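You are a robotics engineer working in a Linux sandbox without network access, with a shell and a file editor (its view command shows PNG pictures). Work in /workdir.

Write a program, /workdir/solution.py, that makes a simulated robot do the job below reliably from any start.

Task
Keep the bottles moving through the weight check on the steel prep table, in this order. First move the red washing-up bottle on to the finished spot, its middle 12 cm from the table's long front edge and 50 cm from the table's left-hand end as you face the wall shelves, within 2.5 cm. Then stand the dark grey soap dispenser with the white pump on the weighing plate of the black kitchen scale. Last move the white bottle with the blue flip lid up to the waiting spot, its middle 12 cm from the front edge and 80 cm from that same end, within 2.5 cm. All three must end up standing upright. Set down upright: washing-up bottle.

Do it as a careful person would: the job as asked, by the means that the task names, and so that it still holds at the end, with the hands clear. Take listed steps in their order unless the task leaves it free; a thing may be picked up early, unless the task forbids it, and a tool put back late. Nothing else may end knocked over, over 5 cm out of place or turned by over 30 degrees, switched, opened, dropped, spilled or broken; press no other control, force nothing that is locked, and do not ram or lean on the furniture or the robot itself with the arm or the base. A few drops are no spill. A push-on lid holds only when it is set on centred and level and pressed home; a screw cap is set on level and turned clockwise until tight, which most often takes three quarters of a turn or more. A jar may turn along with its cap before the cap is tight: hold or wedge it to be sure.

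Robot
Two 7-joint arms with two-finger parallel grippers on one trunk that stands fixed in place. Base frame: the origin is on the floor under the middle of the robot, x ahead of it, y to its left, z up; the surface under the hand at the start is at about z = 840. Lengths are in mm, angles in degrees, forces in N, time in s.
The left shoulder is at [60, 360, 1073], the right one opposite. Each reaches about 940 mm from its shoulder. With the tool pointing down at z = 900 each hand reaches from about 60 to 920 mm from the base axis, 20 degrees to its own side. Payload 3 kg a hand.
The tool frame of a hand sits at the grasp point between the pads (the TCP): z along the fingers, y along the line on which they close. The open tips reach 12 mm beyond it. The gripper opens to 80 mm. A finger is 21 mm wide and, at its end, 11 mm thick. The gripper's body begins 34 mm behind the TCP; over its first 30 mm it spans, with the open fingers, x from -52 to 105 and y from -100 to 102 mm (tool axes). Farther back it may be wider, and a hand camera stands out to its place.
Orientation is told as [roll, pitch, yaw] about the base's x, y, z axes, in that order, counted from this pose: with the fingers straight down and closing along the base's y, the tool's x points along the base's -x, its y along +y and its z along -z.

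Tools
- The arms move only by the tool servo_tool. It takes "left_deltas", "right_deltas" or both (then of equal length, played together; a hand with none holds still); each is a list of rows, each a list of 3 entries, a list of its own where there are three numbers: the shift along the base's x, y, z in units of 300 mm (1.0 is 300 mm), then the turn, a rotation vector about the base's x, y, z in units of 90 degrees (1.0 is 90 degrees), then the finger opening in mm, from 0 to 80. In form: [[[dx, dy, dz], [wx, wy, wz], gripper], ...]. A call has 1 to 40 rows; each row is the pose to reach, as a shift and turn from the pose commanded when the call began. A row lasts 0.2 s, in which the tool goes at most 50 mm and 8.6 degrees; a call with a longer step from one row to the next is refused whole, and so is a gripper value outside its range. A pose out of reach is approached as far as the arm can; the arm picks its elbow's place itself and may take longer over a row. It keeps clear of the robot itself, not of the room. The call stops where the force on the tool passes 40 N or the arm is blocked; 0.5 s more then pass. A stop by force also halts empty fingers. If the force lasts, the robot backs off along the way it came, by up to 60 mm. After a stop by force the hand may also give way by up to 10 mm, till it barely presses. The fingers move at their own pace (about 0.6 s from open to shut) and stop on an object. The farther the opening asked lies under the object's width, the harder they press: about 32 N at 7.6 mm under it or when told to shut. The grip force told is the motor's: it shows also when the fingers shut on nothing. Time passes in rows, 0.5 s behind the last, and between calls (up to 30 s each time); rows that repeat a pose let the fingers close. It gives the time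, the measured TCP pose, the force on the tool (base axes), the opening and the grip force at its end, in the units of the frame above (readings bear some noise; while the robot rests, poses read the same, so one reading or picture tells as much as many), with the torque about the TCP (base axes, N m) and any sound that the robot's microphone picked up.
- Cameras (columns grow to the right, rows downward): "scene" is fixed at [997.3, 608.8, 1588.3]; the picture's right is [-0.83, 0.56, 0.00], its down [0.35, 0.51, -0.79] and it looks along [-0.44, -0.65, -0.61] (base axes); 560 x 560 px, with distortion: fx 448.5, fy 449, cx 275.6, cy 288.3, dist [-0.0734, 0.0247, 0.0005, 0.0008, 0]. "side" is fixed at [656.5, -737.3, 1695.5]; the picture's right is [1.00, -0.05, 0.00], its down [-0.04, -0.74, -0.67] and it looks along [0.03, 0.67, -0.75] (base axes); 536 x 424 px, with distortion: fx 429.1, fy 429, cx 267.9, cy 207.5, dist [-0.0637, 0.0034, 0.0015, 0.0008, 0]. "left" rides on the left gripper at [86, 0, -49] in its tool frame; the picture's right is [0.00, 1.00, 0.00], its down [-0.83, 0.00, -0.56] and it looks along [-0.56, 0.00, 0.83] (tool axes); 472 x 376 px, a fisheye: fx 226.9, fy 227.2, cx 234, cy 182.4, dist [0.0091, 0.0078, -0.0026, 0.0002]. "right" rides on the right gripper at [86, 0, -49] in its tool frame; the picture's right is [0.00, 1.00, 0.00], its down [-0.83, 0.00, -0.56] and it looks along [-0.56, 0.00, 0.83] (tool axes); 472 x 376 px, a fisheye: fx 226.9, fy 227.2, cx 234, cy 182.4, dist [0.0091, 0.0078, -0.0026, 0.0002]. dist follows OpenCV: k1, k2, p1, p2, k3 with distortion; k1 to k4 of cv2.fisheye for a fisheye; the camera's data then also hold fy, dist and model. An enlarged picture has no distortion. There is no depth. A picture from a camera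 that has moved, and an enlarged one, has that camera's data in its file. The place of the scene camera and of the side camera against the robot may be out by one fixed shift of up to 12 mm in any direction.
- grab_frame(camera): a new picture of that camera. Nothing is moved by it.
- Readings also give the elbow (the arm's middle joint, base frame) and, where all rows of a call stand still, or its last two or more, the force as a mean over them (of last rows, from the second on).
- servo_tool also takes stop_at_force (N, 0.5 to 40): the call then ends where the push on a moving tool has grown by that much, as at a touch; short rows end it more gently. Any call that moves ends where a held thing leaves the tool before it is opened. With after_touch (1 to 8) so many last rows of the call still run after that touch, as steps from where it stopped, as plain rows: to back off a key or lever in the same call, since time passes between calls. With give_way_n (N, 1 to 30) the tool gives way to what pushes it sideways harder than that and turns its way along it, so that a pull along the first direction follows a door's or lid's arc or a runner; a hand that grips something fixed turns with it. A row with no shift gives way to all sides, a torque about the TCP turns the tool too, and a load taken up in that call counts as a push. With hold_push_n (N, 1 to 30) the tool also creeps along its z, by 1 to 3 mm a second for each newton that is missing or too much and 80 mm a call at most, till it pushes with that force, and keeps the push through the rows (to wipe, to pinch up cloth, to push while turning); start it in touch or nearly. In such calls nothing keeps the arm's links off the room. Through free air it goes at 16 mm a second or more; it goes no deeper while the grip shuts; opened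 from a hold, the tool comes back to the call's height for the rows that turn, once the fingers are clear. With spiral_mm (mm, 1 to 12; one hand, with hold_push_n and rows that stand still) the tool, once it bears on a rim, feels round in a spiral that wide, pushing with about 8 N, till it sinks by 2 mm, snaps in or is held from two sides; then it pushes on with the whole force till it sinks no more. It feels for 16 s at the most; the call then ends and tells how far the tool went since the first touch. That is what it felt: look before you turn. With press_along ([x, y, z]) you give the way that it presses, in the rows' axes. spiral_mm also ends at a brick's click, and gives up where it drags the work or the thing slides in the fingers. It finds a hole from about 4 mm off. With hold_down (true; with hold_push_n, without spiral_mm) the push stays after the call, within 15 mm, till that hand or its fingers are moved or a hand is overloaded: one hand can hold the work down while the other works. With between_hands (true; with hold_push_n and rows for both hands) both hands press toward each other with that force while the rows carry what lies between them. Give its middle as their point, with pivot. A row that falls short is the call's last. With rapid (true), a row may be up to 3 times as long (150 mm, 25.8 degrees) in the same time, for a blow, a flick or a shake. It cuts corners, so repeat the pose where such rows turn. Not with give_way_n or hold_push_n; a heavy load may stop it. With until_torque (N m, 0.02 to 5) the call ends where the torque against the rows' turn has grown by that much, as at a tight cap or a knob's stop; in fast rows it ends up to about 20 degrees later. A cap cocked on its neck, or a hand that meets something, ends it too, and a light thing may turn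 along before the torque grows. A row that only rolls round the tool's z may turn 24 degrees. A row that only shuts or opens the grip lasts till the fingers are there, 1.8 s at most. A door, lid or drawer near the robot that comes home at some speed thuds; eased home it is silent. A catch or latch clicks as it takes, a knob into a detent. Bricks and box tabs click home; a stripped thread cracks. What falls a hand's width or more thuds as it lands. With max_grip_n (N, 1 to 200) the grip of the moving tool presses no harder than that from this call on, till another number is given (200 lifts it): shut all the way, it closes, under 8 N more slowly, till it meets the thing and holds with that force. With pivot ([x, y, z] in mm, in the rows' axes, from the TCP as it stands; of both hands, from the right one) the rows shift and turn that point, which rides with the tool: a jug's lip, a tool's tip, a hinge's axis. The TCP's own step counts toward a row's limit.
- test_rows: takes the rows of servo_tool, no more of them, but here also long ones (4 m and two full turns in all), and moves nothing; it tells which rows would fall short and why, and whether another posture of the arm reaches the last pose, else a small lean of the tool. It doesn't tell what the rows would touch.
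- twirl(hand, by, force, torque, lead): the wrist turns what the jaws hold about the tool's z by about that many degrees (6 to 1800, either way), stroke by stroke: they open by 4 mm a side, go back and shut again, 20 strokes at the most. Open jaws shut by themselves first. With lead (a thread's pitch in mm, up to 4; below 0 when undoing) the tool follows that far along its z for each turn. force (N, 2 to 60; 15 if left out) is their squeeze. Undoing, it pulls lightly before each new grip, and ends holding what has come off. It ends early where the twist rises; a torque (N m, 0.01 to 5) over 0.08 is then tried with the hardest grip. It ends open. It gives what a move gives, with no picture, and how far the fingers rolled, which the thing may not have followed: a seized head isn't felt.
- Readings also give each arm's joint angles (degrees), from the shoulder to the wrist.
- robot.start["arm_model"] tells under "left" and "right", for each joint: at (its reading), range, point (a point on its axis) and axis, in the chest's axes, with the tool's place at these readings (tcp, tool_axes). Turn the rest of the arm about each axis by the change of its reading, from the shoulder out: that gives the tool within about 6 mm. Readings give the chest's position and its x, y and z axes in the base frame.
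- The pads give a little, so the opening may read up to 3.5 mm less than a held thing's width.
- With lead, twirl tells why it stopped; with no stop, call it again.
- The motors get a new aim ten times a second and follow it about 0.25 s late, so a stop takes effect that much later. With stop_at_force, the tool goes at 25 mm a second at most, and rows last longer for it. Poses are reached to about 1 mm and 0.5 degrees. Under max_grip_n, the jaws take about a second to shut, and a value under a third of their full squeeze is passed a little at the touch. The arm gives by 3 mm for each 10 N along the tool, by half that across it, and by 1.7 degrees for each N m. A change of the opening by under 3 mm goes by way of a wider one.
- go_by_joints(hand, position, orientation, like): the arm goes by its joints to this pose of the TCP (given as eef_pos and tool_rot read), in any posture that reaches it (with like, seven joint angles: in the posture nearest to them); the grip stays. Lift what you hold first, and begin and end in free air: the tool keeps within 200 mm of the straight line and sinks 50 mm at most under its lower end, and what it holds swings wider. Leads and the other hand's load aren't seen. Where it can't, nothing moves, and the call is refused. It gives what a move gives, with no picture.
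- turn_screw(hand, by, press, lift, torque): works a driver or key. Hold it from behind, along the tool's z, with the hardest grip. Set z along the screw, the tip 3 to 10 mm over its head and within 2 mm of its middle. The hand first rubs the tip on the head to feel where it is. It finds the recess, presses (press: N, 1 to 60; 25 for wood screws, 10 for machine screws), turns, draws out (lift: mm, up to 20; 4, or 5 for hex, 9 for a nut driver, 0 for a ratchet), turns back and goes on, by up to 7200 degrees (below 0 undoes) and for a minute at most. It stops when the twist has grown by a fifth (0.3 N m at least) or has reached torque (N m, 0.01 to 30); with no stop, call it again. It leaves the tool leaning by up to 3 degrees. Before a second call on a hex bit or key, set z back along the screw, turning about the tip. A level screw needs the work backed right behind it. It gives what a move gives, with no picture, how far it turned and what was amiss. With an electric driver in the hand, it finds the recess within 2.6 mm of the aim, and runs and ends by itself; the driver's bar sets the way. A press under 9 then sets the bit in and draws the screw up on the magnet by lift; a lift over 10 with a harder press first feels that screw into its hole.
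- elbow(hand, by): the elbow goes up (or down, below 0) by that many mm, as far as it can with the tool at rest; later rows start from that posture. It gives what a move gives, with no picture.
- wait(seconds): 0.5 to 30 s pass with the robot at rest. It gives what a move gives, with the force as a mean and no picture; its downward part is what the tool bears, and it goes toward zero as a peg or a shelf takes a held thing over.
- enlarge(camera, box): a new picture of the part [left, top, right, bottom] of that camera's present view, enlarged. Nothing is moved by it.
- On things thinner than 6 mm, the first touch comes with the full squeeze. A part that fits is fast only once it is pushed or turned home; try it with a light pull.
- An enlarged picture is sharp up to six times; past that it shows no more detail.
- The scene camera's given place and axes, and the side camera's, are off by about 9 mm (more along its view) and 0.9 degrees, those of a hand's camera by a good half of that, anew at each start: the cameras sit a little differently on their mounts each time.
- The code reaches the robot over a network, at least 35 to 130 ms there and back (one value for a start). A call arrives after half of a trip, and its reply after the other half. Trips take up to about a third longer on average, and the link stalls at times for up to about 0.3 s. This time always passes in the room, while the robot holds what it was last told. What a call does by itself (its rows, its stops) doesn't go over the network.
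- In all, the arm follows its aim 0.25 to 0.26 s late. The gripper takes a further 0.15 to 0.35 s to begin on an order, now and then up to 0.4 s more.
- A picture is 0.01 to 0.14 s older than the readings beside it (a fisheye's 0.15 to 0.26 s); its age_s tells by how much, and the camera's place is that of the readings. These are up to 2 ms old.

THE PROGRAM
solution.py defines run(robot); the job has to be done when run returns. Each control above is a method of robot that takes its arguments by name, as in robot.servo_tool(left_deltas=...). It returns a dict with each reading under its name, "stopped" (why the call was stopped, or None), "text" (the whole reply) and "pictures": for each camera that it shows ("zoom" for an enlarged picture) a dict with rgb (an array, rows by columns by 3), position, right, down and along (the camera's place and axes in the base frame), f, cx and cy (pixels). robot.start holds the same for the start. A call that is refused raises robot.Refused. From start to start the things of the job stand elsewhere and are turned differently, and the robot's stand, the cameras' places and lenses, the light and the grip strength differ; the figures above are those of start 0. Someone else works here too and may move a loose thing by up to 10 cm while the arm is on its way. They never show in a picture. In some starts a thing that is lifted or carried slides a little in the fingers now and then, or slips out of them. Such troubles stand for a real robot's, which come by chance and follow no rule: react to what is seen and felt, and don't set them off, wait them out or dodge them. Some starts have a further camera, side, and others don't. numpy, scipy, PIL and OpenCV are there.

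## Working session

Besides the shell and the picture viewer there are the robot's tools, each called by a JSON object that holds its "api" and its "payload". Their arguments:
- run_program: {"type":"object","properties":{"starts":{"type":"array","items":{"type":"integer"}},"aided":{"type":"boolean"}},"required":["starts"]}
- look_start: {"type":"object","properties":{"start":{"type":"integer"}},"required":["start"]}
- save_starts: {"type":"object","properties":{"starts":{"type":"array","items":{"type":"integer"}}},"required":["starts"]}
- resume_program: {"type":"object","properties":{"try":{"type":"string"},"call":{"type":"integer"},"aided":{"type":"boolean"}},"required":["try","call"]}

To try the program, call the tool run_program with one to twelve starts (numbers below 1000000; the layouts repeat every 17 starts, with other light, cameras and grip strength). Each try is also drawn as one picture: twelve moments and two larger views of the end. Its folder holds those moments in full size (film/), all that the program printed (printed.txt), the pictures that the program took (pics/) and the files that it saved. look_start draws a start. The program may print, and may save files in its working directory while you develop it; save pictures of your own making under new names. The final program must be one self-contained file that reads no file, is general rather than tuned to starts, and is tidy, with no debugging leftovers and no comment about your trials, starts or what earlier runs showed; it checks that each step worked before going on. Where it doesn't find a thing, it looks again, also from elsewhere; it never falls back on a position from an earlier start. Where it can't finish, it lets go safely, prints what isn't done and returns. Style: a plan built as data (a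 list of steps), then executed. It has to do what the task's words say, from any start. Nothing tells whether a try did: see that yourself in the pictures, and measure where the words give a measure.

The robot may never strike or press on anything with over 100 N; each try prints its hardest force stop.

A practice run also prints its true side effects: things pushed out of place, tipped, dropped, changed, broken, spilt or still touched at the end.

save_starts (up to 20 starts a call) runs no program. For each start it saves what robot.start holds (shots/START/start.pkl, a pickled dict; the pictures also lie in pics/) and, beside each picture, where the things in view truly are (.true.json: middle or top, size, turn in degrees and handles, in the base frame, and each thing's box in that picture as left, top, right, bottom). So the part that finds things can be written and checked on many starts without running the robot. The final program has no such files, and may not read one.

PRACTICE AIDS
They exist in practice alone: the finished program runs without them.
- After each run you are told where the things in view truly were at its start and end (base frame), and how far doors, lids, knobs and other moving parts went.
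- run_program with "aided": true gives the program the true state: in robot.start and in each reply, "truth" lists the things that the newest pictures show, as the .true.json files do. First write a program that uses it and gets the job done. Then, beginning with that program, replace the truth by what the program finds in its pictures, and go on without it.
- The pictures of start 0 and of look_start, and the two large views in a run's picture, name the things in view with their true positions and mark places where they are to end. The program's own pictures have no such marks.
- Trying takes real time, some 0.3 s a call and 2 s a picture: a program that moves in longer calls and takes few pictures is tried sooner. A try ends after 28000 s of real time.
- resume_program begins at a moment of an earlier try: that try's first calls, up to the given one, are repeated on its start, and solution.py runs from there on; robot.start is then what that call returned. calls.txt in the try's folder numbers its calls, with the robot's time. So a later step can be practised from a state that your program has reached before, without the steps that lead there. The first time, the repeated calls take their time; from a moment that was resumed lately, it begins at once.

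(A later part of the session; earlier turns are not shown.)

```bash
cd /workdir && ls && ls src dev && wc -l src/*.py && cat dev/build.sh && cat dev/tail.py
```

```text
__pycache__
dev
pics
runs
shots
solution.py
src
start0
viz
dev:
P.json
build.sh
calib.json
data.py
dbg1.py
dbg2.py
dbg3.py
dbg4.py
dbg5.py
ev.py
evalcheck.py
evalglance.py
evallater.py
evalsurvey.py
geo.py
glance.pkl
inject.py
lib0.py
mont.py
mounts.json
old
oth.pkl
planrand.py
plantest.py
prop.py
rim.py
show1.py
slip.py
stub_eyes.py
summ.py
tail.py
truemount.py
tuneshape.py
unwrap.py
vlib.py

src:
10_head.py
20_shapes.py
22_view.py
24_find.py
30_arm.py
40_plan.py
45_hold.py
50_job.py
   98 src/10_head.py
   66 src/20_shapes.py
  121 src/22_view.py
  165 src/24_find.py
  133 src/30_arm.py
  329 src/40_plan.py
   87 src/45_hold.py
  152 src/50_job.py
 1151 total
#!/bin/bash
# build.sh stub|dev|final
cd /workdir
case $1 in
stub) cat src/10_head.py dev/stub_eyes.py src/30_arm.py src/40_plan.py src/45_hold.py src/50_job.py dev/tail.py > solution.py;;
dev) cat src/[0-9]*.py dev/tail.py > solution.py;;
inject) cat src/[0-9]*.py dev/tail.py dev/inject.py > solution.py;;
final) cat src/[0-9]*.py > solution.py;;
esac
python3 -m py_compile solution.py && wc -l solution.py

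# ======== development logging
import json, time as _time
NAMES={'washing-up liquid':RED,'grey soap dispenser':SOAP,'cream cleaner':WHITE}
def LOG(*a): print(*a,file=open('log.txt','a'))
class Spy:
    def __init__(s,r):
        s.r=r; s.start=r.start; s.Refused=r.Refused; s.T={}; s.n=0; s.shots=[]; s.last=r.start; s.tr(r.start)
    def tr(s,o):
        for t in o.get('truth',[]):
            old=s.T.get(t['name']); s.T[t['name']]=t
            if old and t['name'] not in ('tomato','lemon'):
                a=np.array(old.get('centre',old.get('top'))); b=np.array(t.get('centre',t.get('top')))
                if t['name'] in ('soap pump','cream cleaner flip lid','kitchen scale tare button'):
                    if abs(old['now']-t['now'])>0.3: LOG('      PART',t['name'],old['now'],t['now'])
                elif np.linalg.norm(a-b)>1.5 or abs(old.get('tilt',0)-t.get('tilt',0))>1: LOG('      MOVED',t['name'],a,'->',b,'yaw',old.get('yaw'),t.get('yaw'),'tilt',t.get('tilt'))
    def __getattr__(s,name):
        def f(**k):
            o=getattr(s.r,name)(**k); s.n+=1
            if 'left_eef_pos' in o: s.last=o
            if name=='servo_tool':
                h='left' if 'left_deltas' in k else 'right'
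                LOG(s.n,h,len(k[h+'_deltas']),'feel' if 'stop_at_force' in k else '','t',o['t'],o[h+'_eef_pos'],o[h+'_tool_rot'],'F',o[h+'_force'],'T',o[h+'_torque'],'w',o[h+'_width'],o[h+'_grip_force'],o['stopped'] or '', 'SOUND' if 'sound' in o else '',o.get('sound',''))
            elif name=='wait': LOG(s.n,'wait',o['left_force'],o['right_force'],o['left_width'],o['right_width'])
            else: LOG(s.n,name,k)
            s.tr(o)
            if name=='grab_frame':
                h=k['camera']; p=o['pictures'][h]
                cv2.imwrite('v%03d.png'%s.n,np.ascontiguousarray(p['rgb'][:,:,::-1]))
                import sys; fr=sys._getframe(); st=[]
                while fr: st.append(fr.f_code.co_name); fr=fr.f_back
                d={a:(np.array(b).tolist()) for a,b in p.items() if a!='rgb'}
                d.update(hand=h,tcp=s.last[h+'_eef_pos'],rot=s.last[h+'_tool_rot'],width=s.last[h+'_width'],truth=dict(s.T),stack=st[1:5],t=s.last['t'],other=s.last[('left' if h=='right' else 'right')+'_eef_pos'])
                json.dump(d,open('v%03d.json'%s.n,'w'))
            return o
        return f
_next_leg=next_leg
def next_leg(world,step,later):
    t=_time.time(); l=_next_leg(world,step,later)
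    LOG('WORLD',{getattr(k,'name',k)[:5]:(round(v.x),round(v.y),round(v.yaw),round(v.z)) for k,v in world.items()})
    LOG('LEG',None if l is None else (l.carry.bottle.name[:5],l.carry.hand,l.carry.tilt,round(l.cost),np.round(l.carry.straightened(l.path)).astype(int).tolist()),'%.1fs'%(_time.time()-t))
    return l
def _wrap(name):
    g=globals()[name]
    def f(thing,v,world):
        t=_time.time(); r=g(thing,v,world); n=getattr(thing,'name',thing)[:5]
        if name=='has_left' or name=='between_fingers':
            p=world[thing]; ft=Fit(thing,[v],world,p)
            if r==(name=='has_left'): LOG('SEE ALARM',name,n,ft.compare((*p.xy,p.yaw),FINE).round(),round(ft.share((*p.xy,p.yaw),COARSE),2))
            elif name=='between_fingers': LOG('see',name,n,round(ft.share((*p.xy,p.yaw),COARSE),2))
        else:
            p=world.get(thing); mv=np.linalg.norm(r.xy-p.xy) if r and p else 0
            q=Fit(thing,v if name=='find' else [v],world,r).share((*r.xy,r.yaw)) if r else 0
            LOG('SEE' if r is None or mv>12 else 'see',name,n,r and (round(r.x),round(r.y),round(r.yaw),round(r.z)),'moved %.0f q %.2f %.0fs'%(mv,q,_time.time()-t))
        return r
    globals()[name]=f
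for _n in ('find','follow','has_left','between_fingers'): _wrap(_n)
_ft=find_table
def find_table(v):
    r=_ft(v); LOG('see table',r,np.round(DBG['table'],2)); return r
_run=run
def run(robot):
    t=_time.time(); spy=Spy(robot)
    try: _run(spy)
    finally:
        L=open('log.txt').read(); print('calls',spy.n,'legs',L.count('LEG'),'t',spy.last['t'],'real %.0f'%(_time.time()-t))
```

```bash
cd /workdir && cat src/10_head.py src/20_shapes.py src/22_view.py src/24_find.py
```

```text
"""Moves three bottles through the weight check on the steel prep table.

The hand cameras find the table, the scale and the bottles by fitting shape
models. A bottle is gripped by its cap or collar and carried slowly, just
above the surface, on a planned route, while its weight is watched. Lengths
are in mm, angles in degrees, forces in N; places are in the base frame.
"""
from dataclasses import dataclass, replace
from functools import cached_property, partial
from operator import itemgetter

import cv2
import numpy as np
from scipy import ndimage, sparse
from scipy.sparse.csgraph import dijkstra
from scipy.spatial.transform import Rotation

HANDS = ("left", "right")
SIDE = {"left": 1.0, "right": -1.0}
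UP = np.array([0.0, 0.0, 1.0])

TABLE_Z = 840.0
FRONT_STRIP = 270.0      # depth of the working strip; equipment stands behind it
SCALE_HALF = (110.0, 85.0)
SCALE_HEIGHT = 18.0
PLATE_MIDDLE = (18.0, 0.0)      # in the scale's frame, x away from its display
TARE_BUTTON = (-86.0, -55.0)
NOZZLE_TURN = -118.0     # the pump's nozzle against the dispenser's long axis


class Trouble(Exception):
    """A step cannot be finished."""


def wrap(angle, period=360.0):
    return (angle + period / 2) % period - period / 2


def turn2(angle):
    c, s = np.cos(np.radians(angle)), np.sin(np.radians(angle))
    return np.array([[c, -s], [s, c]])


def unit(v):
    return v / np.maximum(np.linalg.norm(v, axis=-1, keepdims=True), 1e-9)


@dataclass(frozen=True, eq=False)
class Place:
    """Where a thing stands: the middle of its foot and its turn."""
    x: float
    y: float
    yaw: float = 0.0
    z: float = TABLE_Z

    @property
    def xy(self):
        return np.array([self.x, self.y])

    def to_base(self, local):
        return self.xy + np.asarray(local) @ turn2(self.yaw).T

    def to_local(self, xy):
        return (np.asarray(xy) - self.xy) @ turn2(self.yaw)

    def outside(self, xy, half, rounding=0.0):
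        """Signed distance from a rounded rectangle that lies at this place."""
        q = np.abs(self.to_local(xy)) - half + rounding
        return (np.linalg.norm(np.maximum(q, 0), axis=-1)
                + np.minimum(q.max(axis=-1), 0) - rounding)


@dataclass(frozen=True, eq=False)
class Bottle:
    name: str
    half: tuple          # half length and half thickness of the body
    rounding: float
    height: float
    top_radius: float
    grip_height: float
    grip_width: tuple    # finger openings that mean a good hold
    weight: float
    spheres: tuple       # (height, radius) of balls that enclose it

    @property
    def radius(self):
        return np.hypot(*(np.array(self.half) - self.rounding)) + self.rounding


RED = Bottle("red washing-up bottle", (39, 25), 25, 225, 10, 200, (26, 34), 5.2,
             ((35, 42), (80, 42), (125, 42), (168, 30), (206, 21)))
SOAP = Bottle("soap dispenser", (43.5, 28), 18, 174.5, 13.5, 145, (23, 31), 4.2,
              ((45, 55), (95, 55), (142, 46)))
WHITE = Bottle("white bottle", (40, 23), 18, 215, 19.5, 196, (36, 46), 6.7,
               ((35, 46), (80, 46), (125, 46), (165, 34), (194, 29)))
BOTTLES = (RED, WHITE, SOAP)
SCALE = "kitchen scale"
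TABLE = "prep table"     # its place: the front left corner, x towards the wall


# ---------------------------------------------------------------- shapes
# A shape is a list of convex pieces. Each piece has a tone: how it differs
# from its surroundings in lightness, redness and blueness.

LIGHT, DARK, REDDISH, BLUISH = (1, 0, 0), (-1, 0, 0), (0, 1.5, 0), (0, 0, 2)
PALE, NAVY = (0.5, 0, 0), (-0.5, 0, 0.5)
PADS = "finger pads"


def ring(z, half_x, half_y=None, rounding=None, middle=(0, 0)):
    """The outline of a circle or a rounded rectangle at a height."""
    half = np.array([half_x, half_y or half_x])
    rounding = half.min() if rounding is None else rounding
    angle = np.radians(np.arange(9, 360, 18))
    round_ = np.column_stack([np.cos(angle), np.sin(angle)])
    xy = middle + np.sign(round_) * (half - rounding) + rounding * round_
    return np.column_stack([xy, np.full(len(xy), z)])


def stack(tone, *rings):
    return [(np.vstack(pair), tone) for pair in zip(rings, rings[1:])]


def prism(tone, heights, *outline, **more):
    return stack(tone, *[ring(z, *outline, **more) for z in heights])


class Shape:
    def __init__(self, *parts):
        points, tones = zip(*[piece for part in parts for piece in part])
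        self.points, self.tones = np.array(points), np.array(tones)
        self.heights = self.points[..., 2].mean(axis=1)

    def at(self, place):
        """The pieces' points when the thing stands at a place."""
        return np.dstack([place.to_base(self.points[..., :2]), self.points[..., 2] + place.z])


SHAPES = {
    RED: Shape(
        stack(REDDISH, ring(0, 38, 20), ring(30, 40.5, 16.5), ring(65, 35, 12.5), ring(95, 37, 23),
              ring(125, 37, 24), ring(160, 23, 18), ring(194, 12.5)),
        prism(LIGHT, (194, 210), 15), prism(LIGHT, (211, 223.5), 8.5)),
    WHITE: Shape(
        prism(PALE, (0, 20, 108, 118, 133, 148.5), 40, 21, 19),
        prism(NAVY, (20, 108, 118, 133), 36, 12, middle=(0, -10)),      # front label
        prism(NAVY, (108, 118), 34, 12, middle=(0, 10)),                # band on the back label
        stack(PALE, ring(148.5, 40, 21, 19), ring(168, 29, 16.5), ring(191, 16.5)),
        prism(BLUISH, (191, 214), 19.5), prism(BLUISH, (205, 211), 6, 4, 1, middle=(0, -19.5))),
    SOAP: Shape(
        prism(DARK, (0, 60, 117.5), 41.5, 26, 17.5), prism(LIGHT, (117.5, 122.5), 42, 26.5, 19.5),
        prism(PALE, (126, 141.5), 14), prism(PALE, (144, 157), 6),
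        stack(PALE, ring(153.5, 9), ring(169.5, 13), ring(173, 11.5)),
        stack(LIGHT, ring(168, 4), ring(168, 4, middle=turn2(NOZZLE_TURN) @ (33.5, 0)))),
    SCALE: Shape(
        prism(DARK, (4.5, 18), 106.5, 83.5, 8), prism(LIGHT, (18, 18), 13, 31, 1, middle=(-86, 0))),
    PADS: Shape(*[
        stack(DARK, ring(-4.5, 10, 4.5, 1, (0, 45 * side)), ring(11.5, 7.5, 5, 1, (-1, 45.5 * side)))
        for side in (-1, 1)]),
}
HAND_SHAPE = Shape(
    *[stack(LIGHT, ring(14, 12, 9, 1, (0, 47 * side)), ring(-10, 13, 12, 1, (0, 50 * side)),
            ring(-36, 16, 17, 1, (0, 57 * side))) for side in (-1, 1)],
    *[prism(LIGHT, (-33, -70), 26, 11, 1, middle=(0, y)) for y in range(-130, 131, 20)])


# ---------------------------------------------------------------- seeing

FINE, COARSE, ROUGH = 1, 2, 4       # how many times a picture is shrunk for comparing
FAINTEST = np.float32([0.05, 0.025, 0.02])    # contrast that counts, for each part of a tone


def contrast(image):
    return cv2.GaussianBlur(image, (0, 0), 1) - cv2.GaussianBlur(image, (0, 0), 3)


def pyramid(image):
    return {k: cv2.resize(np.float32(image), None, fx=1 / k, fy=1 / k, interpolation=cv2.INTER_AREA)
            for k in (FINE, COARSE, ROUGH)}


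class View:
    """A hand camera's picture, prepared for comparing with shapes."""

    def __init__(self, picture, tool_position, tool_axes, mount_error):
        self.picture, self.mount_error = picture, mount_error
        self.tool_position, self.tool_axes = tool_position, tool_axes
        self.axes = np.array([picture["right"], picture["down"], picture["along"]], float)
        r, g, b = cv2.split(np.float32(picture["rgb"]))
        total = r + g + b + 40
        self.lightness = np.log(total)
        tones = cv2.merge([self.lightness, np.maximum(r - np.maximum(g, b), 0) / total,
                           np.maximum(b - np.maximum(r, g), 0) / total])
        self.signs = {k: np.tanh(contrast(image) / FAINTEST / k ** 0.75)
                      for k, image in pyramid(tones).items()}
        self.lit = cv2.erode(np.uint8(cv2.blur(total, (3, 3)) > 55), np.ones((11, 11))) > 0

    @cached_property
    def clear(self):
        """Where the picture shows the room rather than the hand."""
        return self.lit & ~self.covered(self.on_tool(HAND_SHAPE))

    @property
    def position(self):
        return np.array(self.picture["position"]) + self.mount_error @ self.axes

    def distance(self, xy):
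        return np.linalg.norm(xy - self.position[:2])

    def on_tool(self, shape):
        return self.tool_position + shape.points @ self.tool_axes.T

    def project(self, points):
        """Pixel positions of points in the base frame."""
        p = self.picture
        local = (points - self.position) @ self.axes.T
        aside = np.hypot(local[..., 0], local[..., 1]) + 1e-6
        angle = np.arctan2(aside, local[..., 2])
        radius = angle * np.polyval([*p["dist"][3::-1], 1], np.minimum(angle, 1.6) ** 2)
        return (p["cx"], p["cy"]) + (radius / aside)[..., None] * local[..., :2] * (p["f"], p["fy"])

    def sample(self, points):
        """The lightness at points, and whether these are in clear view."""
        where = np.moveaxis(self.project(points)[..., ::-1], -1, 0)
        return (ndimage.map_coordinates(self.lightness, where, order=1),
                ndimage.map_coordinates(self.clear, where, order=0))

    def covered(self, pieces):
        mask = np.zeros(self.lit.shape, np.uint8)
        for points in pieces:
            cv2.fillConvexPoly(mask, cv2.convexHull(np.int32(self.project(points))), 1)
        return cv2.dilate(mask, np.ones((5, 5))) > 0

    def compare(self, shape, pieces, level, masks, darkest=-1.0):
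        """How much of a shape's outline the picture bears out, and how much it could."""
        outlines = (self.project(pieces) + 0.5) / level
        size = masks[level].shape[::-1]
        low = np.clip(outlines.min(axis=(0, 1)) - 6, 0, size).astype(int)
        high = np.clip(outlines.max(axis=(0, 1)) + 6, 0, size).astype(int)
        if (high - low).min() < 2:
            return np.zeros(2)
        canvas = np.zeros((*(3 * (high - low))[::-1], 3), np.int8)
        corners = np.int32(((outlines - low) * 3 - 0.5) * 16)
        away = np.linalg.norm(pieces.mean(axis=1) - self.position, axis=1)
        colours = 4 * np.maximum(shape.tones, darkest)
        for i in np.lexsort((-away, shape.heights)):
            cv2.fillConvexPoly(canvas, cv2.convexHull(corners[i]), colours[i].tolist(), shift=4)
        drawn = cv2.resize(np.float32(canvas), tuple(high - low), interpolation=cv2.INTER_AREA)
        window = np.s_[low[1]:high[1], low[0]:high[0]]
        expected = contrast(drawn) * masks[level][window][..., None] * (level / 12)
        return np.array([np.vdot(expected, self.signs[level][window]), np.abs(expected).sum()])


def climb(score, start, steps, halvings):
    """Takes ever shorter steps to where the score is highest."""
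    best, top = np.array(start, float), score(start)
    steps = np.diag(steps) if np.ndim(steps) == 1 else np.array(steps)
    for moves in (steps / 2 ** k for k in range(halvings + 1)):
        for _ in range(12):
            before = top
            for move in moves:
                for trial in (best + move, best - move):
                    if (value := score(trial)) > top:
                        best, top = trial, value
                        break
            if top == before:
                break
    return best, top


def calibrate(views):
    """Finds how far a camera sits off its stated place, from the finger pads in its views."""
    pads, masks = SHAPES[PADS], [pyramid(view.lit) for view in views]

    def score(error, level):
        views[0].mount_error[:] = error
        agreed, possible = sum(view.compare(pads, view.on_tool(pads), level, mask)
                               for view, mask in zip(views, masks))
        return agreed / possible

    steps = np.array([[1, 0, 0], [0, 1, 0], [0, 0.6, 1.4]])      # across and towards the pads
    tries = np.mgrid[-8:9:4, -8:9:4, -5:6:5].reshape(3, -1).T @ steps
    rough = max(tries, key=lambda error: score(error, COARSE))
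    rough, _ = climb(lambda error: score(error, COARSE), rough, 2 * steps, 0)
    views[0].mount_error[:], _ = climb(lambda error: score(error, FINE), rough, steps, 2)


# ---------------------------------------------------------------- finding

SURE_FIT, GOOD_FIT, FAIR_FIT, POOR_FIT = 0.42, 0.30, 0.26, 0.18     # shares of an outline borne out
TURNS = range(0, 360, 30)
FRONT_RIM, END_RIM = (-2.0, 26.0), (0.0, 30.0)      # lines along the table's edges
MAP_STEP = 1.5
SIGHT = 560.0            # things further from a camera are not judged by it


def find_table(views):
    """The table's front left corner, from the two lines of its rim."""
    xs, ys = np.arange(350, 1000, MAP_STEP), np.arange(-700, 1100, MAP_STEP)
    points = np.stack(np.broadcast_arrays(xs[:, None], ys, TABLE_Z), -1)
    edges, seen = np.zeros((2, len(xs), len(ys))), 0.3
    for view in views:
        light, clear = view.sample(points)
        clear &= np.abs(ys - view.position[1]) < 620
        for axis in (0, 1):
            slope = ndimage.gaussian_filter(light, np.roll((1, 8), axis), np.roll((1, 0), axis))
            edges[axis] += clear * np.tanh(np.abs(slope) / 0.03)
        seen = seen + clear
    edges /= seen

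    def along_lines(edge_map, origin, inward, spans, offsets):
        xy = origin.to_base(offsets[:, None, None] * inward + spans[:, None] * inward[::-1])
        index = np.moveaxis((xy - (xs[0], ys[0])) / MAP_STEP, -1, 0)
        return ndimage.map_coordinates(edge_map, index, order=1)

    def rim(edge_map, origin, inward, spans, offsets, lines):
        outer, inner = (along_lines(edge_map, origin, inward, spans, offsets + line).mean(axis=1)
                        for line in lines)
        return ndimage.gaussian_filter1d(np.sqrt(outer * inner), 2)

    ahead, rightwards = np.array([1.0, 0.0]), np.array([0.0, -1.0])
    depths, yaws = np.arange(380.0, 720), np.arange(-10, 10.1, 0.25)
    fronts = np.array([rim(edges[0], Place(0, 0, yaw), ahead, np.arange(-500, 550, 10.0),
                           depths, FRONT_RIM) for yaw in yaws])
    turn, depth = np.unravel_index(fronts.argmax(), fronts.shape)
    front = Place(*Place(0, 0, yaws[turn]).to_base((depths[depth], 0)), yaws[turn])

    ends = np.arange(-1000.0, -500)
    sides = rim(edges[1], front, rightwards, -np.arange(40, 260, 5.0), ends, END_RIM)
    line = along_lines(edges[0], front, rightwards, -np.arange(23, 30.0), ends).mean(axis=1)
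    line_begins = ndimage.gaussian_filter1d(line, 30, order=1) * 75
    end = (sides + line_begins / 2).argmax()
    DBG['table']=(fronts.max(), sides[end], line_begins[end], np.where(np.abs(np.arange(len(ends))-end)>15,sides+line_begins/2,0).max(), np.where(np.abs(np.arange(len(depths))-depth)>12,fronts,0).max())
    if min(fronts.max(), sides[end]) < 0.2:
        return None
    return Place(*front.to_base(ends[end] * rightwards), front.yaw)
DBG={}



class Fit:
    """Compares one thing's shape with some views.

    Given a place to look near, it leaves out what other bottles hide there.
    """

    def __init__(self, thing, views, world, near=None):
        self.thing, self.world, self.near = thing, world, near
        self.sights = [(view, pyramid(view.clear & ~view.covered(self.in_front(view))))
                       for view in views if near is None or view.distance(near.xy) < SIGHT]

    def in_front(self, view):
        for other in BOTTLES:
            if self.near and other in self.world and other is not self.thing:
                place = self.world[other]
                if self.thing is SCALE or view.distance(place.xy) < view.distance(self.near.xy):
                    yield from SHAPES[other].at(place)

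    def place(self, state):
        x, y, yaw = state
        on_scale = (self.thing is not SCALE and SCALE in self.world
                    and self.world[SCALE].outside((x, y), SCALE_HALF) < 0)
        return Place(x, y, wrap(yaw), TABLE_Z + SCALE_HEIGHT * on_scale)

    def compare(self, state, level):
        place, shape = self.place(state), SHAPES[self.thing]
        pieces = shape.at(place)
        darkest = 0.0 if place.z > TABLE_Z else -1.0      # dark parts don't show against the scale
        return sum((view.compare(shape, pieces, level, masks, darkest) for view, masks in self.sights
                    if self.near or view.distance(place.xy) < SIGHT), np.zeros(2))

    def score(self, state, level=FINE):
        agreed, possible = self.compare(state, level)
        return agreed / np.sqrt(possible + 25)

    def share(self, state, level=FINE):
        agreed, possible = self.compare(state, level)
        return agreed / (possible + 25)

    def best(self, yaws):
        """The best place near the given one, starting from some turns, and its share."""
        rough, coarse = (partial(self.score, level=level) for level in (ROUGH, COARSE))
        shifts = np.mgrid[-10:11:10, -10:11:10].reshape(2, -1).T
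        state = max(([*self.near.xy + shift, yaw] for shift in shifts for yaw in yaws), key=rough)
        state, _ = climb(rough, state, [[6, 0, 0], [0, 6, 0]], 1)
        state, _ = max((climb(coarse, (*state[:2], yaw), (4, 4, 8), 1) for yaw in yaws),
                       key=itemgetter(1))
        flips = (0, 180) if len(yaws) > 1 else (0,)
        state, _ = max((climb(self.score, state + (0, 0, flip), (2, 2, 4), 1) for flip in flips),
                       key=itemgetter(1))
        return self.place(state), self.share(state)


def likely_places(thing, views, world):
    """Where a thing was last, then where its blurred shape best fits the views."""
    if thing in world:
        yield world[thing]
    depths, yaws = ((200, 560), (0, 45, 90, 135)) if thing is SCALE else ((10, 500), (45, 135))
    grid = np.stack(np.meshgrid(np.arange(*depths, 24), np.arange(-1500, -50, 24)), -1)
    xy, fit = world[TABLE].to_base(grid), Fit(thing, views, world)
    shares = np.array([[max(fit.share((*at, yaw), ROUGH) for yaw in yaws) for at in row]
                       for row in xy])
    peaks = shares == ndimage.maximum_filter(shares, 3)
    for at in xy[peaks][np.argsort(-shares[peaks])[:6]]:
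        yield Place(*at)


def find(thing, views, world):
    found, top = None, SURE_FIT if thing is SCALE else GOOD_FIT
    for guess in likely_places(thing, views, world):
        place, share = Fit(thing, views, world, guess).best(TURNS)
        if share > top:
            found, top = place, share
        if found and top > SURE_FIT:
            break
    return found


def find_all(views, world):
    """The places of the things that the views show."""
    table = world.get(TABLE) or find_table(views)
    if table is None:
        return {}
    found = {TABLE: table}
    for thing in (SCALE, *BOTTLES):
        if place := find(thing, views, {**world, **found}):
            found[thing] = place
    return found


def follow(thing, view, world):
    """The thing's place, if the view shows it near where it was."""
    place, share = Fit(thing, [view], world, world[thing]).best([world[thing].yaw])
    return place if share > FAIR_FIT else None


def between_fingers(bottle, view, world):
    last = world[bottle]
    fit = Fit(bottle, [view], world, last)
    return any(fit.share((*last.xy, last.yaw), level) > POOR_FIT for level in (COARSE, ROUGH))


def has_left(thing, view, world):
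    """Whether the view shows the thing's place well, but not the thing."""
    last = world[thing]
    fit = Fit(thing, [view], world, last)
    if fit.compare((*last.xy, last.yaw), FINE)[1] < 130:
        return False
    place, share = fit.best([last.yaw])
    return share < POOR_FIT or np.linalg.norm(place.xy - last.xy) > 25
```

```bash
cd /workdir && cat src/30_arm.py src/40_plan.py
```

```text
# ---------------------------------------------------------------- the arms
# A hand's pose is (x, y, z, azimuth, tilt): the fingers lean from straight
# down by the tilt towards the azimuth, and close along a level line.

PALM = 34.0              # from the grasp point back to the gripper's body
APPROACH = 70.0          # length of the straight way in and out of a grasp
CARRY_HEIGHT = 10.0
OPEN = 80.0
TOUCH = 2.5              # a change of force that means a touch or a slip
LEAST_LOAD = 2.0


def tool_axes(azimuth, tilt):
    """The tool's x, y and z axes as the columns of a matrix."""
    a, t = np.broadcast_arrays(np.radians(azimuth), np.radians(tilt))
    z = np.stack([np.sin(t) * np.cos(a), np.sin(t) * np.sin(a), -np.cos(t)], -1)
    y = np.stack([-np.sin(a), np.cos(a), 0 * a], -1)
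    return np.stack([np.cross(y, z), y, z], -1)


def backed_off(pose):
    out = np.array(pose, float)
    out[..., :3] -= APPROACH * tool_axes(out[..., 3], out[..., 4])[..., 2]
    return out


def raised(pose):
    """The pose lifted until the fingers and the camera pass over every bottle."""
    out = np.array(pose, float)
    lowest = TABLE_Z + RED.height + 45 + 60 * np.abs(np.sin(np.radians(out[..., 4])))
    out[..., 2] = np.maximum(out[..., 2], lowest)
    return out


def grasp_height(bottle, tilt):
    """Height of the grasp above the foot that keeps the palm off the top."""
    t = np.radians(tilt)
    depth = (PALM - 4 - bottle.top_radius * np.sin(t)) / np.cos(t)
    return max(bottle.grip_height, bottle.height - depth)


def in_steps(poses, shift, turn, split=3):
    """The poses after the first, with others between them to keep steps short."""
    out = []
    for a, b in zip(poses, poses[1:]):
        lengths, angles = np.split(b - a, [split])
        n = max(np.linalg.norm(lengths) / shift, np.linalg.norm(angles) / turn, 1)
        out.extend(np.linspace(a, b, int(np.ceil(n)) + 1)[1:])
    return out


class Arm:
    """One arm, with its last readings and the pose it was last told to take."""

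    def __init__(self, robot, hand):
        self.robot, self.hand = robot, hand
        self.reply = robot.start
        self.opening = OPEN
        self.aim = self.pose()
        self.mount_error = np.zeros(3)      # of its camera, along the camera's axes

    def read(self, name):
        return np.array(self.reply[f"{self.hand}_{name}"], float)

    def axes(self):
        turn = Rotation.from_euler("xyz", self.read("tool_rot"), degrees=True)
        return turn.as_matrix() @ tool_axes(0, 0)

    def pose(self):
        axes = self.axes()
        azimuth = np.degrees(np.arctan2(-axes[0, 1], axes[1, 1]))
        tilt = np.degrees(np.arctan2(-axes[2, 0], -axes[2, 2]))
        return np.array([*self.read("eef_pos"), azimuth, tilt])

    def load(self):
        return -self.read("force")[2]

    def rows(self, poses, start_axes):
        rows = []
        for p in poses:
            turn = Rotation.from_matrix(tool_axes(*p[3:]) @ start_axes.T)
            rows.append([((p[:3] - self.aim[:3]) / 300).tolist(),
                         (turn.as_rotvec(degrees=True) / 90).tolist(), self.opening])
        return {f"{self.hand}_deltas": rows}

    def move(self, *poses, shift=40, turn=7, settle=0, feel=None):
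        """Goes through the poses; says whether it got to the last one.

        With feel, it stops where the force on the tool changes by that much.
        """
        steps = in_steps([self.aim, *poses], shift, turn)
        steps += steps[-1:] * settle
        while steps:
            turned = np.array([np.abs(p[3:] - self.aim[3:]).sum() for p in steps[:40]])
            count = int(np.argmax(turned > 150)) or len(turned)
            part, steps = steps[:count], steps[count:]
            options = {"stop_at_force": feel} if feel else {}
            self.reply = self.robot.servo_tool(
                **self.rows(part, tool_axes(*self.aim[3:])), **options)
            miss = self.pose() - part[-1]
            short = np.linalg.norm(miss[:3]) > 6 or np.abs(miss[3:]).max() > 3
            if self.reply["stopped"] or short:
                self.aim = self.pose()
                return False
            self.aim = part[-1] + 0.4 * miss
        return True

    def set_fingers(self, opening):
        self.opening = opening
        self.move(self.aim, settle=2)
        return float(self.read("width"))

    def rest(self, seconds=0.6):
        self.reply = self.robot.wait(seconds=seconds)

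    def look(self):
        self.rest(0.5)
        picture = self.robot.grab_frame(camera=self.hand)["pictures"][self.hand]
        return View(picture, self.read("eef_pos"), self.axes(), self.mount_error)

    def set_down(self, depth):
        """Lowers a hanging load till it touches; says whether it did."""
        self.rest()
        if self.load() < LEAST_LOAD:
            return False
        return not self.move(self.aim - [0, 0, depth, 0, 0], shift=3, feel=TOUCH)

    def travel(self, pose):
        """Goes to a pose by way of the free air above the bottles."""
        pose = np.array(pose, float)
        return self.move(raised(self.aim), raised(pose), pose)


# ---------------------------------------------------------------- routes

UPPER_ARM, FOREARM = 326.6, 392.8
WRIST_BACK, WRIST_ASIDE = 207.0, 88.0
HAND_BOXES = np.array([      # lower and upper corners in the tool frame
    [[-12, -54, -34], [12, 54, 12]],        # open fingers
    [[-32, -104, -126], [32, 104, -34]],    # gripper body
    [[-54, -24, -95], [-30, 24, -34]],      # box on its far side
    [[30, -30, -95], [118, 30, -30]],       # camera
    [[-92, -35, -165], [0, 35, -115]],      # knob on the flange
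    [[-50, -50, -290], [50, 50, -100]],     # last two joints
], float)
CELL, TURN_STEP = 15.0, 15.0
TURN_COST = 1.2              # costs are in mm of free travel
REGRASP_COST = 500.0
TIGHT_COST = 2000.0          # a leg that costs more passes close to other things
ELBOW_ROOM = 135.0           # a bottle nearer than this to another is hard to take
SPOT_SLACK = 17.0
PLATE_SLACK = 28.0           # how far from the plate's middle the dispenser may go


def segment_distance(point, a, b):
    along = np.clip(((point - a) * (b - a)).sum(-1) / ((b - a) ** 2).sum(-1), 0, 1)
    return np.linalg.norm(a + along[:, None] * (b - a) - point, axis=-1)


def arm_clearance(hand, poses, others):
    """Gap between the arm and the bottles at each pose; -inf where out of reach."""
    shoulder = np.array([60.0, 360.0 * SIDE[hand], 1073.0])
    axes = tool_axes(poses[:, 3], poses[:, 4])
    along = axes[..., 2]
    flange = poses[:, :3] - WRIST_BACK * along
    outward = unit((flange - shoulder) * [1, 1, 0])
    aside = unit(outward - (outward * along).sum(-1, keepdims=True) * along)
    wrist = flange - WRIST_ASIDE * aside
    span = np.linalg.norm(wrist - shoulder, axis=-1)
    azimuth, tilt = poses[:, 3], poses[:, 4]
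    twist = SIDE[hand] * (azimuth - np.degrees(np.arctan2(outward[:, 1], outward[:, 0])))
    ok = ((span < 710) & (span > 280 + 2.5 * tilt) & (np.abs(azimuth) < 166)
          & (twist < 105 - 1.2 * tilt) & (twist > -165 + 2.6 * tilt))

    axes, along, aside, wrist = axes[ok], along[ok], aside[ok], wrist[ok]
    span = span[ok, None]
    line = (wrist - shoulder) / span
    reach = (UPPER_ARM ** 2 - FOREARM ** 2 + span ** 2) / (2 * span)
    bend = np.sqrt(UPPER_ARM ** 2 - reach ** 2)
    elbow = shoulder + reach * line + 0.7 * bend * unit(UP - line[:, 2:] * line)
    inward = SIDE[hand] * np.cross(along, aside)
    inner, outer = wrist + 90 * inward, wrist - 25 * inward
    gap = np.full(len(wrist), 200.0)
    for bottle, place in others.items():
        for height, radius in bottle.spheres:
            centre = np.array([place.x, place.y, place.z + height])
            local = np.einsum("nij,ni->nj", axes, centre - poses[ok, :3])[:, None]
            excess = np.maximum(np.maximum(HAND_BOXES[:, 0] - local, local - HAND_BOXES[:, 1]), 0)
            nearest = np.minimum.reduce([
                np.linalg.norm(excess, axis=-1).min(axis=1),
                segment_distance(centre, inner, outer) - 55,
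                segment_distance(centre, wrist, elbow) - 60,
                segment_distance(centre, inner, elbow) - 50])
            gap = np.minimum(gap, nearest - radius)
    out = np.full(len(poses), -np.inf)
    out[ok] = gap
    return out


def crowding(gap, comfortable):
    return (np.maximum(comfortable - gap, 0) / 10) ** 2


class Carry:
    """The cost of carrying one bottle with one hand at one tilt.

    A state is (x, y, azimuth): the bottle's place and the hand's turn.
    """

    def __init__(self, world, bottle, hand, tilt):
        self.world, self.bottle, self.hand, self.tilt = world, bottle, hand, tilt
        self.start = world[bottle]
        self.others = {b: world[b] for b in BOTTLES if b is not bottle}
        self.least_gap = min(8.0, self.load_gap(self.start.xy[None])[0] - 2)

    def scale_gap(self, xy):
        return self.world[SCALE].outside(xy, SCALE_HALF, 15)

    def surface(self, xy):
        """Height of what lies under the bottle or is about to."""
        near = self.scale_gap(xy) < self.bottle.radius + 12
        return TABLE_Z + SCALE_HEIGHT * (near & (self.bottle is SOAP))

    def poses(self, states, surface):
        states = np.atleast_2d(states)
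        z = np.broadcast_to(surface + grasp_height(self.bottle, self.tilt), len(states))
        return np.column_stack([states[:, :2], z, states[:, 2], np.full(len(states), self.tilt)])

    def load_gap(self, xy):
        gaps = [p.outside(xy, b.half, b.rounding) for b, p in self.others.items()]
        if self.bottle is not SOAP:
            gaps.append(self.scale_gap(xy))
        return np.min(gaps, axis=0) - self.bottle.radius

    def ground_cost(self, xy):
        """Keeps the bottle off its neighbours, the edge and the equipment."""
        gap = self.load_gap(xy)
        depth = self.world[TABLE].to_local(xy)[:, 0]
        behind = crowding(FRONT_STRIP - self.bottle.radius - depth, 10) * 2
        if self.bottle is SOAP:
            scale = self.world[SCALE]
            in_line = np.abs(scale.to_local(xy)[:, 1]) < SCALE_HALF[1] - self.bottle.radius
            behind = np.where(in_line & (self.scale_gap(xy) < 80), 0, behind)
            button = np.linalg.norm(xy - scale.to_base(TARE_BUTTON), axis=-1)
            behind = behind + crowding(button - self.bottle.radius, 25)
        cost = crowding(gap, 35) + crowding(depth, 70) + behind
        return np.where((gap < self.least_gap) | (depth < 0) | (behind > 80), np.inf, cost)

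    def cost(self, states):
        """Cost of a mm of travel at each state."""
        cost = 1 + self.ground_cost(states[:, :2])
        free = np.isfinite(cost)
        poses = self.poses(states[free], self.surface(states[free, :2]) + CARRY_HEIGHT)
        gap = arm_clearance(self.hand, poses, self.others)
        cost[free] += np.where(gap < 8, np.inf, crowding(gap, 30))
        return cost

    def access_cost(self, states, surface):
        """Cost of bringing the open hand in or out at each state."""
        grasp = self.poses(states, surface)
        hover = backed_off(grasp)
        way = [grasp, (grasp + hover) / 2, hover, (hover + raised(hover)) / 2, raised(hover)]
        gap = np.min([arm_clearance(self.hand, p, self.others) for p in way], axis=0)
        return np.where(gap < 10, np.inf, 30 * crowding(gap, 30) + 0.1 * np.abs(grasp[:, 3]))

    def grip_cost(self, azimuths):
        """Keeps the fingers off the pump's nozzle and the flip lid's tab."""
        if self.bottle is SOAP:
            off = wrap(azimuths - self.start.yaw - NOZZLE_TURN, 360 if self.tilt else 180)
            return np.where(np.abs(off) > (46 if self.tilt else 16), np.inf, np.abs(off))
        if self.bottle is WHITE:
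            return np.where(np.abs(wrap(azimuths - self.start.yaw, 180)) < 44, 150.0, 0.0)
        return np.zeros(len(azimuths))

    def way_cost(self, a, b):
        length = np.linalg.norm((b - a) * [1, 1, TURN_COST])
        return length * self.cost(np.linspace(a, b, int(length / 4) + 2)).mean()

    def straightened(self, path):
        costs = np.cumsum([0] + [self.way_cost(a, b) for a, b in zip(path, path[1:])])
        out, i = [path[0]], 0
        while i < len(path) - 1:
            i = next((j for j in range(len(path) - 1, i + 1, -1)
                      if self.way_cost(path[i], path[j]) <= 1.03 * (costs[j] - costs[i])), i + 1)
            out.append(path[i])
        return np.array(out)


@dataclass
class Leg:
    """One pick, carry and set-down."""
    cost: float
    carry: Carry
    path: np.ndarray
    surface: float           # height of what the bottle is set down on

    def ending_near(self, target):
        """The leg, carried on towards a target for as long as there is room and reach."""
        states = np.linspace(self.path[-1], [*target, self.path[-1, 2]], 12)
        costs = self.carry.cost(states) + self.carry.access_cost(states, self.surface) / 30
        last = np.cumprod(costs < costs[0] + 6).sum() - 1
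        return replace(self, path=np.vstack([self.path, states[last]]))


class Search:
    """Cheapest routes for a carry, on a grid of states round the bottle's place."""

    def __init__(self, carry, towards):
        self.carry = carry
        start = carry.start
        low = np.minimum(start.xy, towards) - 200
        high = np.maximum(start.xy, towards) + 200
        self.origin = ((start.xy - low) // CELL).astype(int)
        ticks = [start.xy[i] + CELL * np.arange(-self.origin[i], (high[i] - start.xy[i]) / CELL)
                 for i in (0, 1)]
        phase = wrap(start.yaw + NOZZLE_TURN * (carry.bottle is SOAP), TURN_STEP)
        self.azimuths = phase + np.arange(-180, 180, TURN_STEP)
        self.states = np.stack(np.meshgrid(*ticks, self.azimuths, indexing="ij"), -1)
        self.shape = self.states.shape[:3]
        self.costs = carry.cost(self.states.reshape(-1, 3))
        index = np.arange(self.costs.size).reshape(self.shape)
        links = []
        for step in ((1, 0, 0), (0, 1, 0), (1, 1, 0), (1, -1, 0), (0, 0, 1)):
            a = index[tuple(slice(max(-s, 0), n - max(s, 0)) for s, n in zip(step, self.shape))]
            b = index[tuple(slice(max(s, 0), n - max(-s, 0)) for s, n in zip(step, self.shape))]
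            length = np.linalg.norm(np.multiply(step, [CELL, CELL, TURN_STEP * TURN_COST]))
            weight = length * (self.costs[a] + self.costs[b]) / 2
            links.append(np.stack([a, b, weight])[:, np.isfinite(weight)])
        self.links = np.hstack(links)

    def with_access(self, costs, surface):
        """Adds the cost of the hand's way in or out to a grid of costs."""
        costs = np.where(np.isfinite(self.costs.reshape(self.shape)), costs, np.inf)
        open_ = np.isfinite(costs)
        costs[open_] += self.carry.access_cost(self.states[open_], surface)
        return costs

    def cost_to(self, end_costs):
        """For each state, the cost of going on to an end, and the next state."""
        n = self.costs.size
        ends = np.flatnonzero(np.isfinite(end_costs))
        a, b, weight = np.hstack([self.links, [np.full(len(ends), n), ends,
                                               end_costs.ravel()[ends] + 1e5]])
        graph = sparse.csr_matrix((weight, (a.astype(int), b.astype(int))), (n + 1, n + 1))
        total, following = dijkstra(graph, directed=False, indices=n, return_predecessors=True)
        return total[:n].reshape(self.shape) - 1e5, following

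    def best_leg(self, end_costs, surface, allowed=True):
        total, following = self.cost_to(self.with_access(end_costs, surface))
        first = (total[tuple(self.origin)] + self.carry.grip_cost(self.azimuths)
                 + self.carry.access_cost(self.states[tuple(self.origin)], self.carry.start.z))
        first = np.where(allowed, first, np.inf)
        if not np.isfinite(first.min()):
            return None
        node, nodes = np.ravel_multi_index((*self.origin, first.argmin()), self.shape), []
        while node < self.costs.size:
            nodes.append(node)
            node = following[node]
        return Leg(first.min(), self.carry, self.states.reshape(-1, 3)[nodes], surface)


def leg_to_spot(world, bottle, spot):
    """The cheapest leg that ends with the bottle on a spot of the table."""
    for tilt in (0, 20, 35):
        legs = []
        for hand in HANDS:
            search = Search(Carry(world, bottle, hand, tilt), spot)
            off = np.linalg.norm(search.states[..., :2] - spot, axis=-1)
            legs.append(search.best_leg(np.where(off < 0.75 * CELL, off, np.inf), TABLE_Z))
        leg = min(filter(None, legs), key=lambda leg: leg.cost, default=None)
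        if leg:
            return leg.ending_near(spot)
    return None


def leg_to_scale(world):
    """The dispenser's next leg: on to the plate, or first to a better stand.

    Only a leaning hand reaches the plate, and it must come from behind the
    nozzle; where it can't, an upright hand first turns and shifts the dispenser.
    """
    plate = world[SCALE].to_base(PLATE_MIDDLE)
    top = TABLE_Z + SCALE_HEIGHT
    legs, onward = [], np.inf
    for hand in HANDS:
        for tilt, awkwardness in ((30, 0), (42, 0), (50, 70)):
            search = Search(Carry(world, SOAP, hand, tilt), plate)
            off = np.linalg.norm(search.states[..., :2] - plate, axis=-1)
            ends = np.where(off < PLATE_SLACK, 12 * off + awkwardness, np.inf)
            leg = search.best_leg(ends, top)
            legs.append(leg and leg.ending_near(plate))
            total, _ = search.cost_to(search.with_access(ends, top))
            on_table = search.carry.scale_gap(search.states[..., :2]) > SOAP.radius + 25
            total = np.where(on_table, total + 30 * (search.costs.reshape(search.shape) - 1), np.inf)
            onward = np.minimum(onward, search.with_access(total, TABLE_Z))
    direct = min(filter(None, legs), key=lambda leg: leg.cost, default=None)
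    if direct and direct.cost < onward.min() + REGRASP_COST:
        return direct
    for hand in HANDS:
        search = Search(Carry(world, SOAP, hand, 0), plate)
        for off in (-15, 0, 15, 165, 180, 195):
            ends = np.roll(onward, -round(off / TURN_STEP), axis=2) + REGRASP_COST
            nozzle = search.azimuths + off - world[SOAP].yaw - NOZZLE_TURN
            legs.append(search.best_leg(ends, TABLE_Z, np.abs(wrap(nozzle)) < 1))
    return min(filter(None, legs), key=lambda leg: leg.cost, default=None)


@dataclass(frozen=True)
class Step:
    """Stand a bottle on a spot (from the front edge, from the left end), or on the scale."""
    bottle: Bottle
    goal: str
    spot: tuple = None

    def target(self, world):
        if self.spot is None:
            return world[SCALE].to_base(PLATE_MIDDLE)
        return world[TABLE].to_base((self.spot[0], -self.spot[1]))

    def miss(self, world):
        return np.linalg.norm(world[self.bottle].xy - self.target(world))

    @property
    def slack(self):
        """The greatest miss at which the step counts as done."""
        return PLATE_SLACK + 14 if self.spot is None else SPOT_SLACK

    def leg(self, world):
        if self.spot is None:
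            return leg_to_scale(world)
        return leg_to_spot(world, self.bottle, self.target(world))


def parking_spots(world, step, waiting):
    """Free spots for a waiting step's bottle, away from both steps' targets, handiest first."""
    carry = Carry(world, waiting.bottle, HANDS[0], 0)
    spots = np.array([world[TABLE].to_base((110, -along)) for along in range(250, 1450, 110)])
    start, first, own = (np.linalg.norm(spots - xy, axis=-1)
                         for xy in (carry.start.xy, step.target(world), waiting.target(world)))
    free = (carry.load_gap(spots) > 50) & (np.minimum(first, own) > ELBOW_ROOM)
    return spots[free][np.argsort((start + own / 2)[free])[:7]]


def next_leg(world, step, later):
    """The step's next leg, or one that first moves a later step's bottle out of its way."""
    leg, target = step.leg(world), step.target(world)
    hemmed_in = [s for s in later
                 if step.spot and np.linalg.norm(world[s.bottle].xy - target) < ELBOW_ROOM]
    cost = leg.cost if leg and not hemmed_in else np.inf
    if cost < TIGHT_COST:
        return leg
    way = world[step.bottle].xy[None], target[None]
    for waiting in hemmed_in or sorted(later, key=lambda s: segment_distance(world[s.bottle].xy, *way)):
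        for spot in parking_spots(world, step, waiting):
            onward = step.leg({**world, waiting.bottle: Place(*spot, world[waiting.bottle].yaw)})
            if onward and onward.cost < TIGHT_COST:
                aside = leg_to_spot(world, waiting.bottle, spot)
                if aside and aside.cost + onward.cost < cost:
                    return aside
    return leg
```

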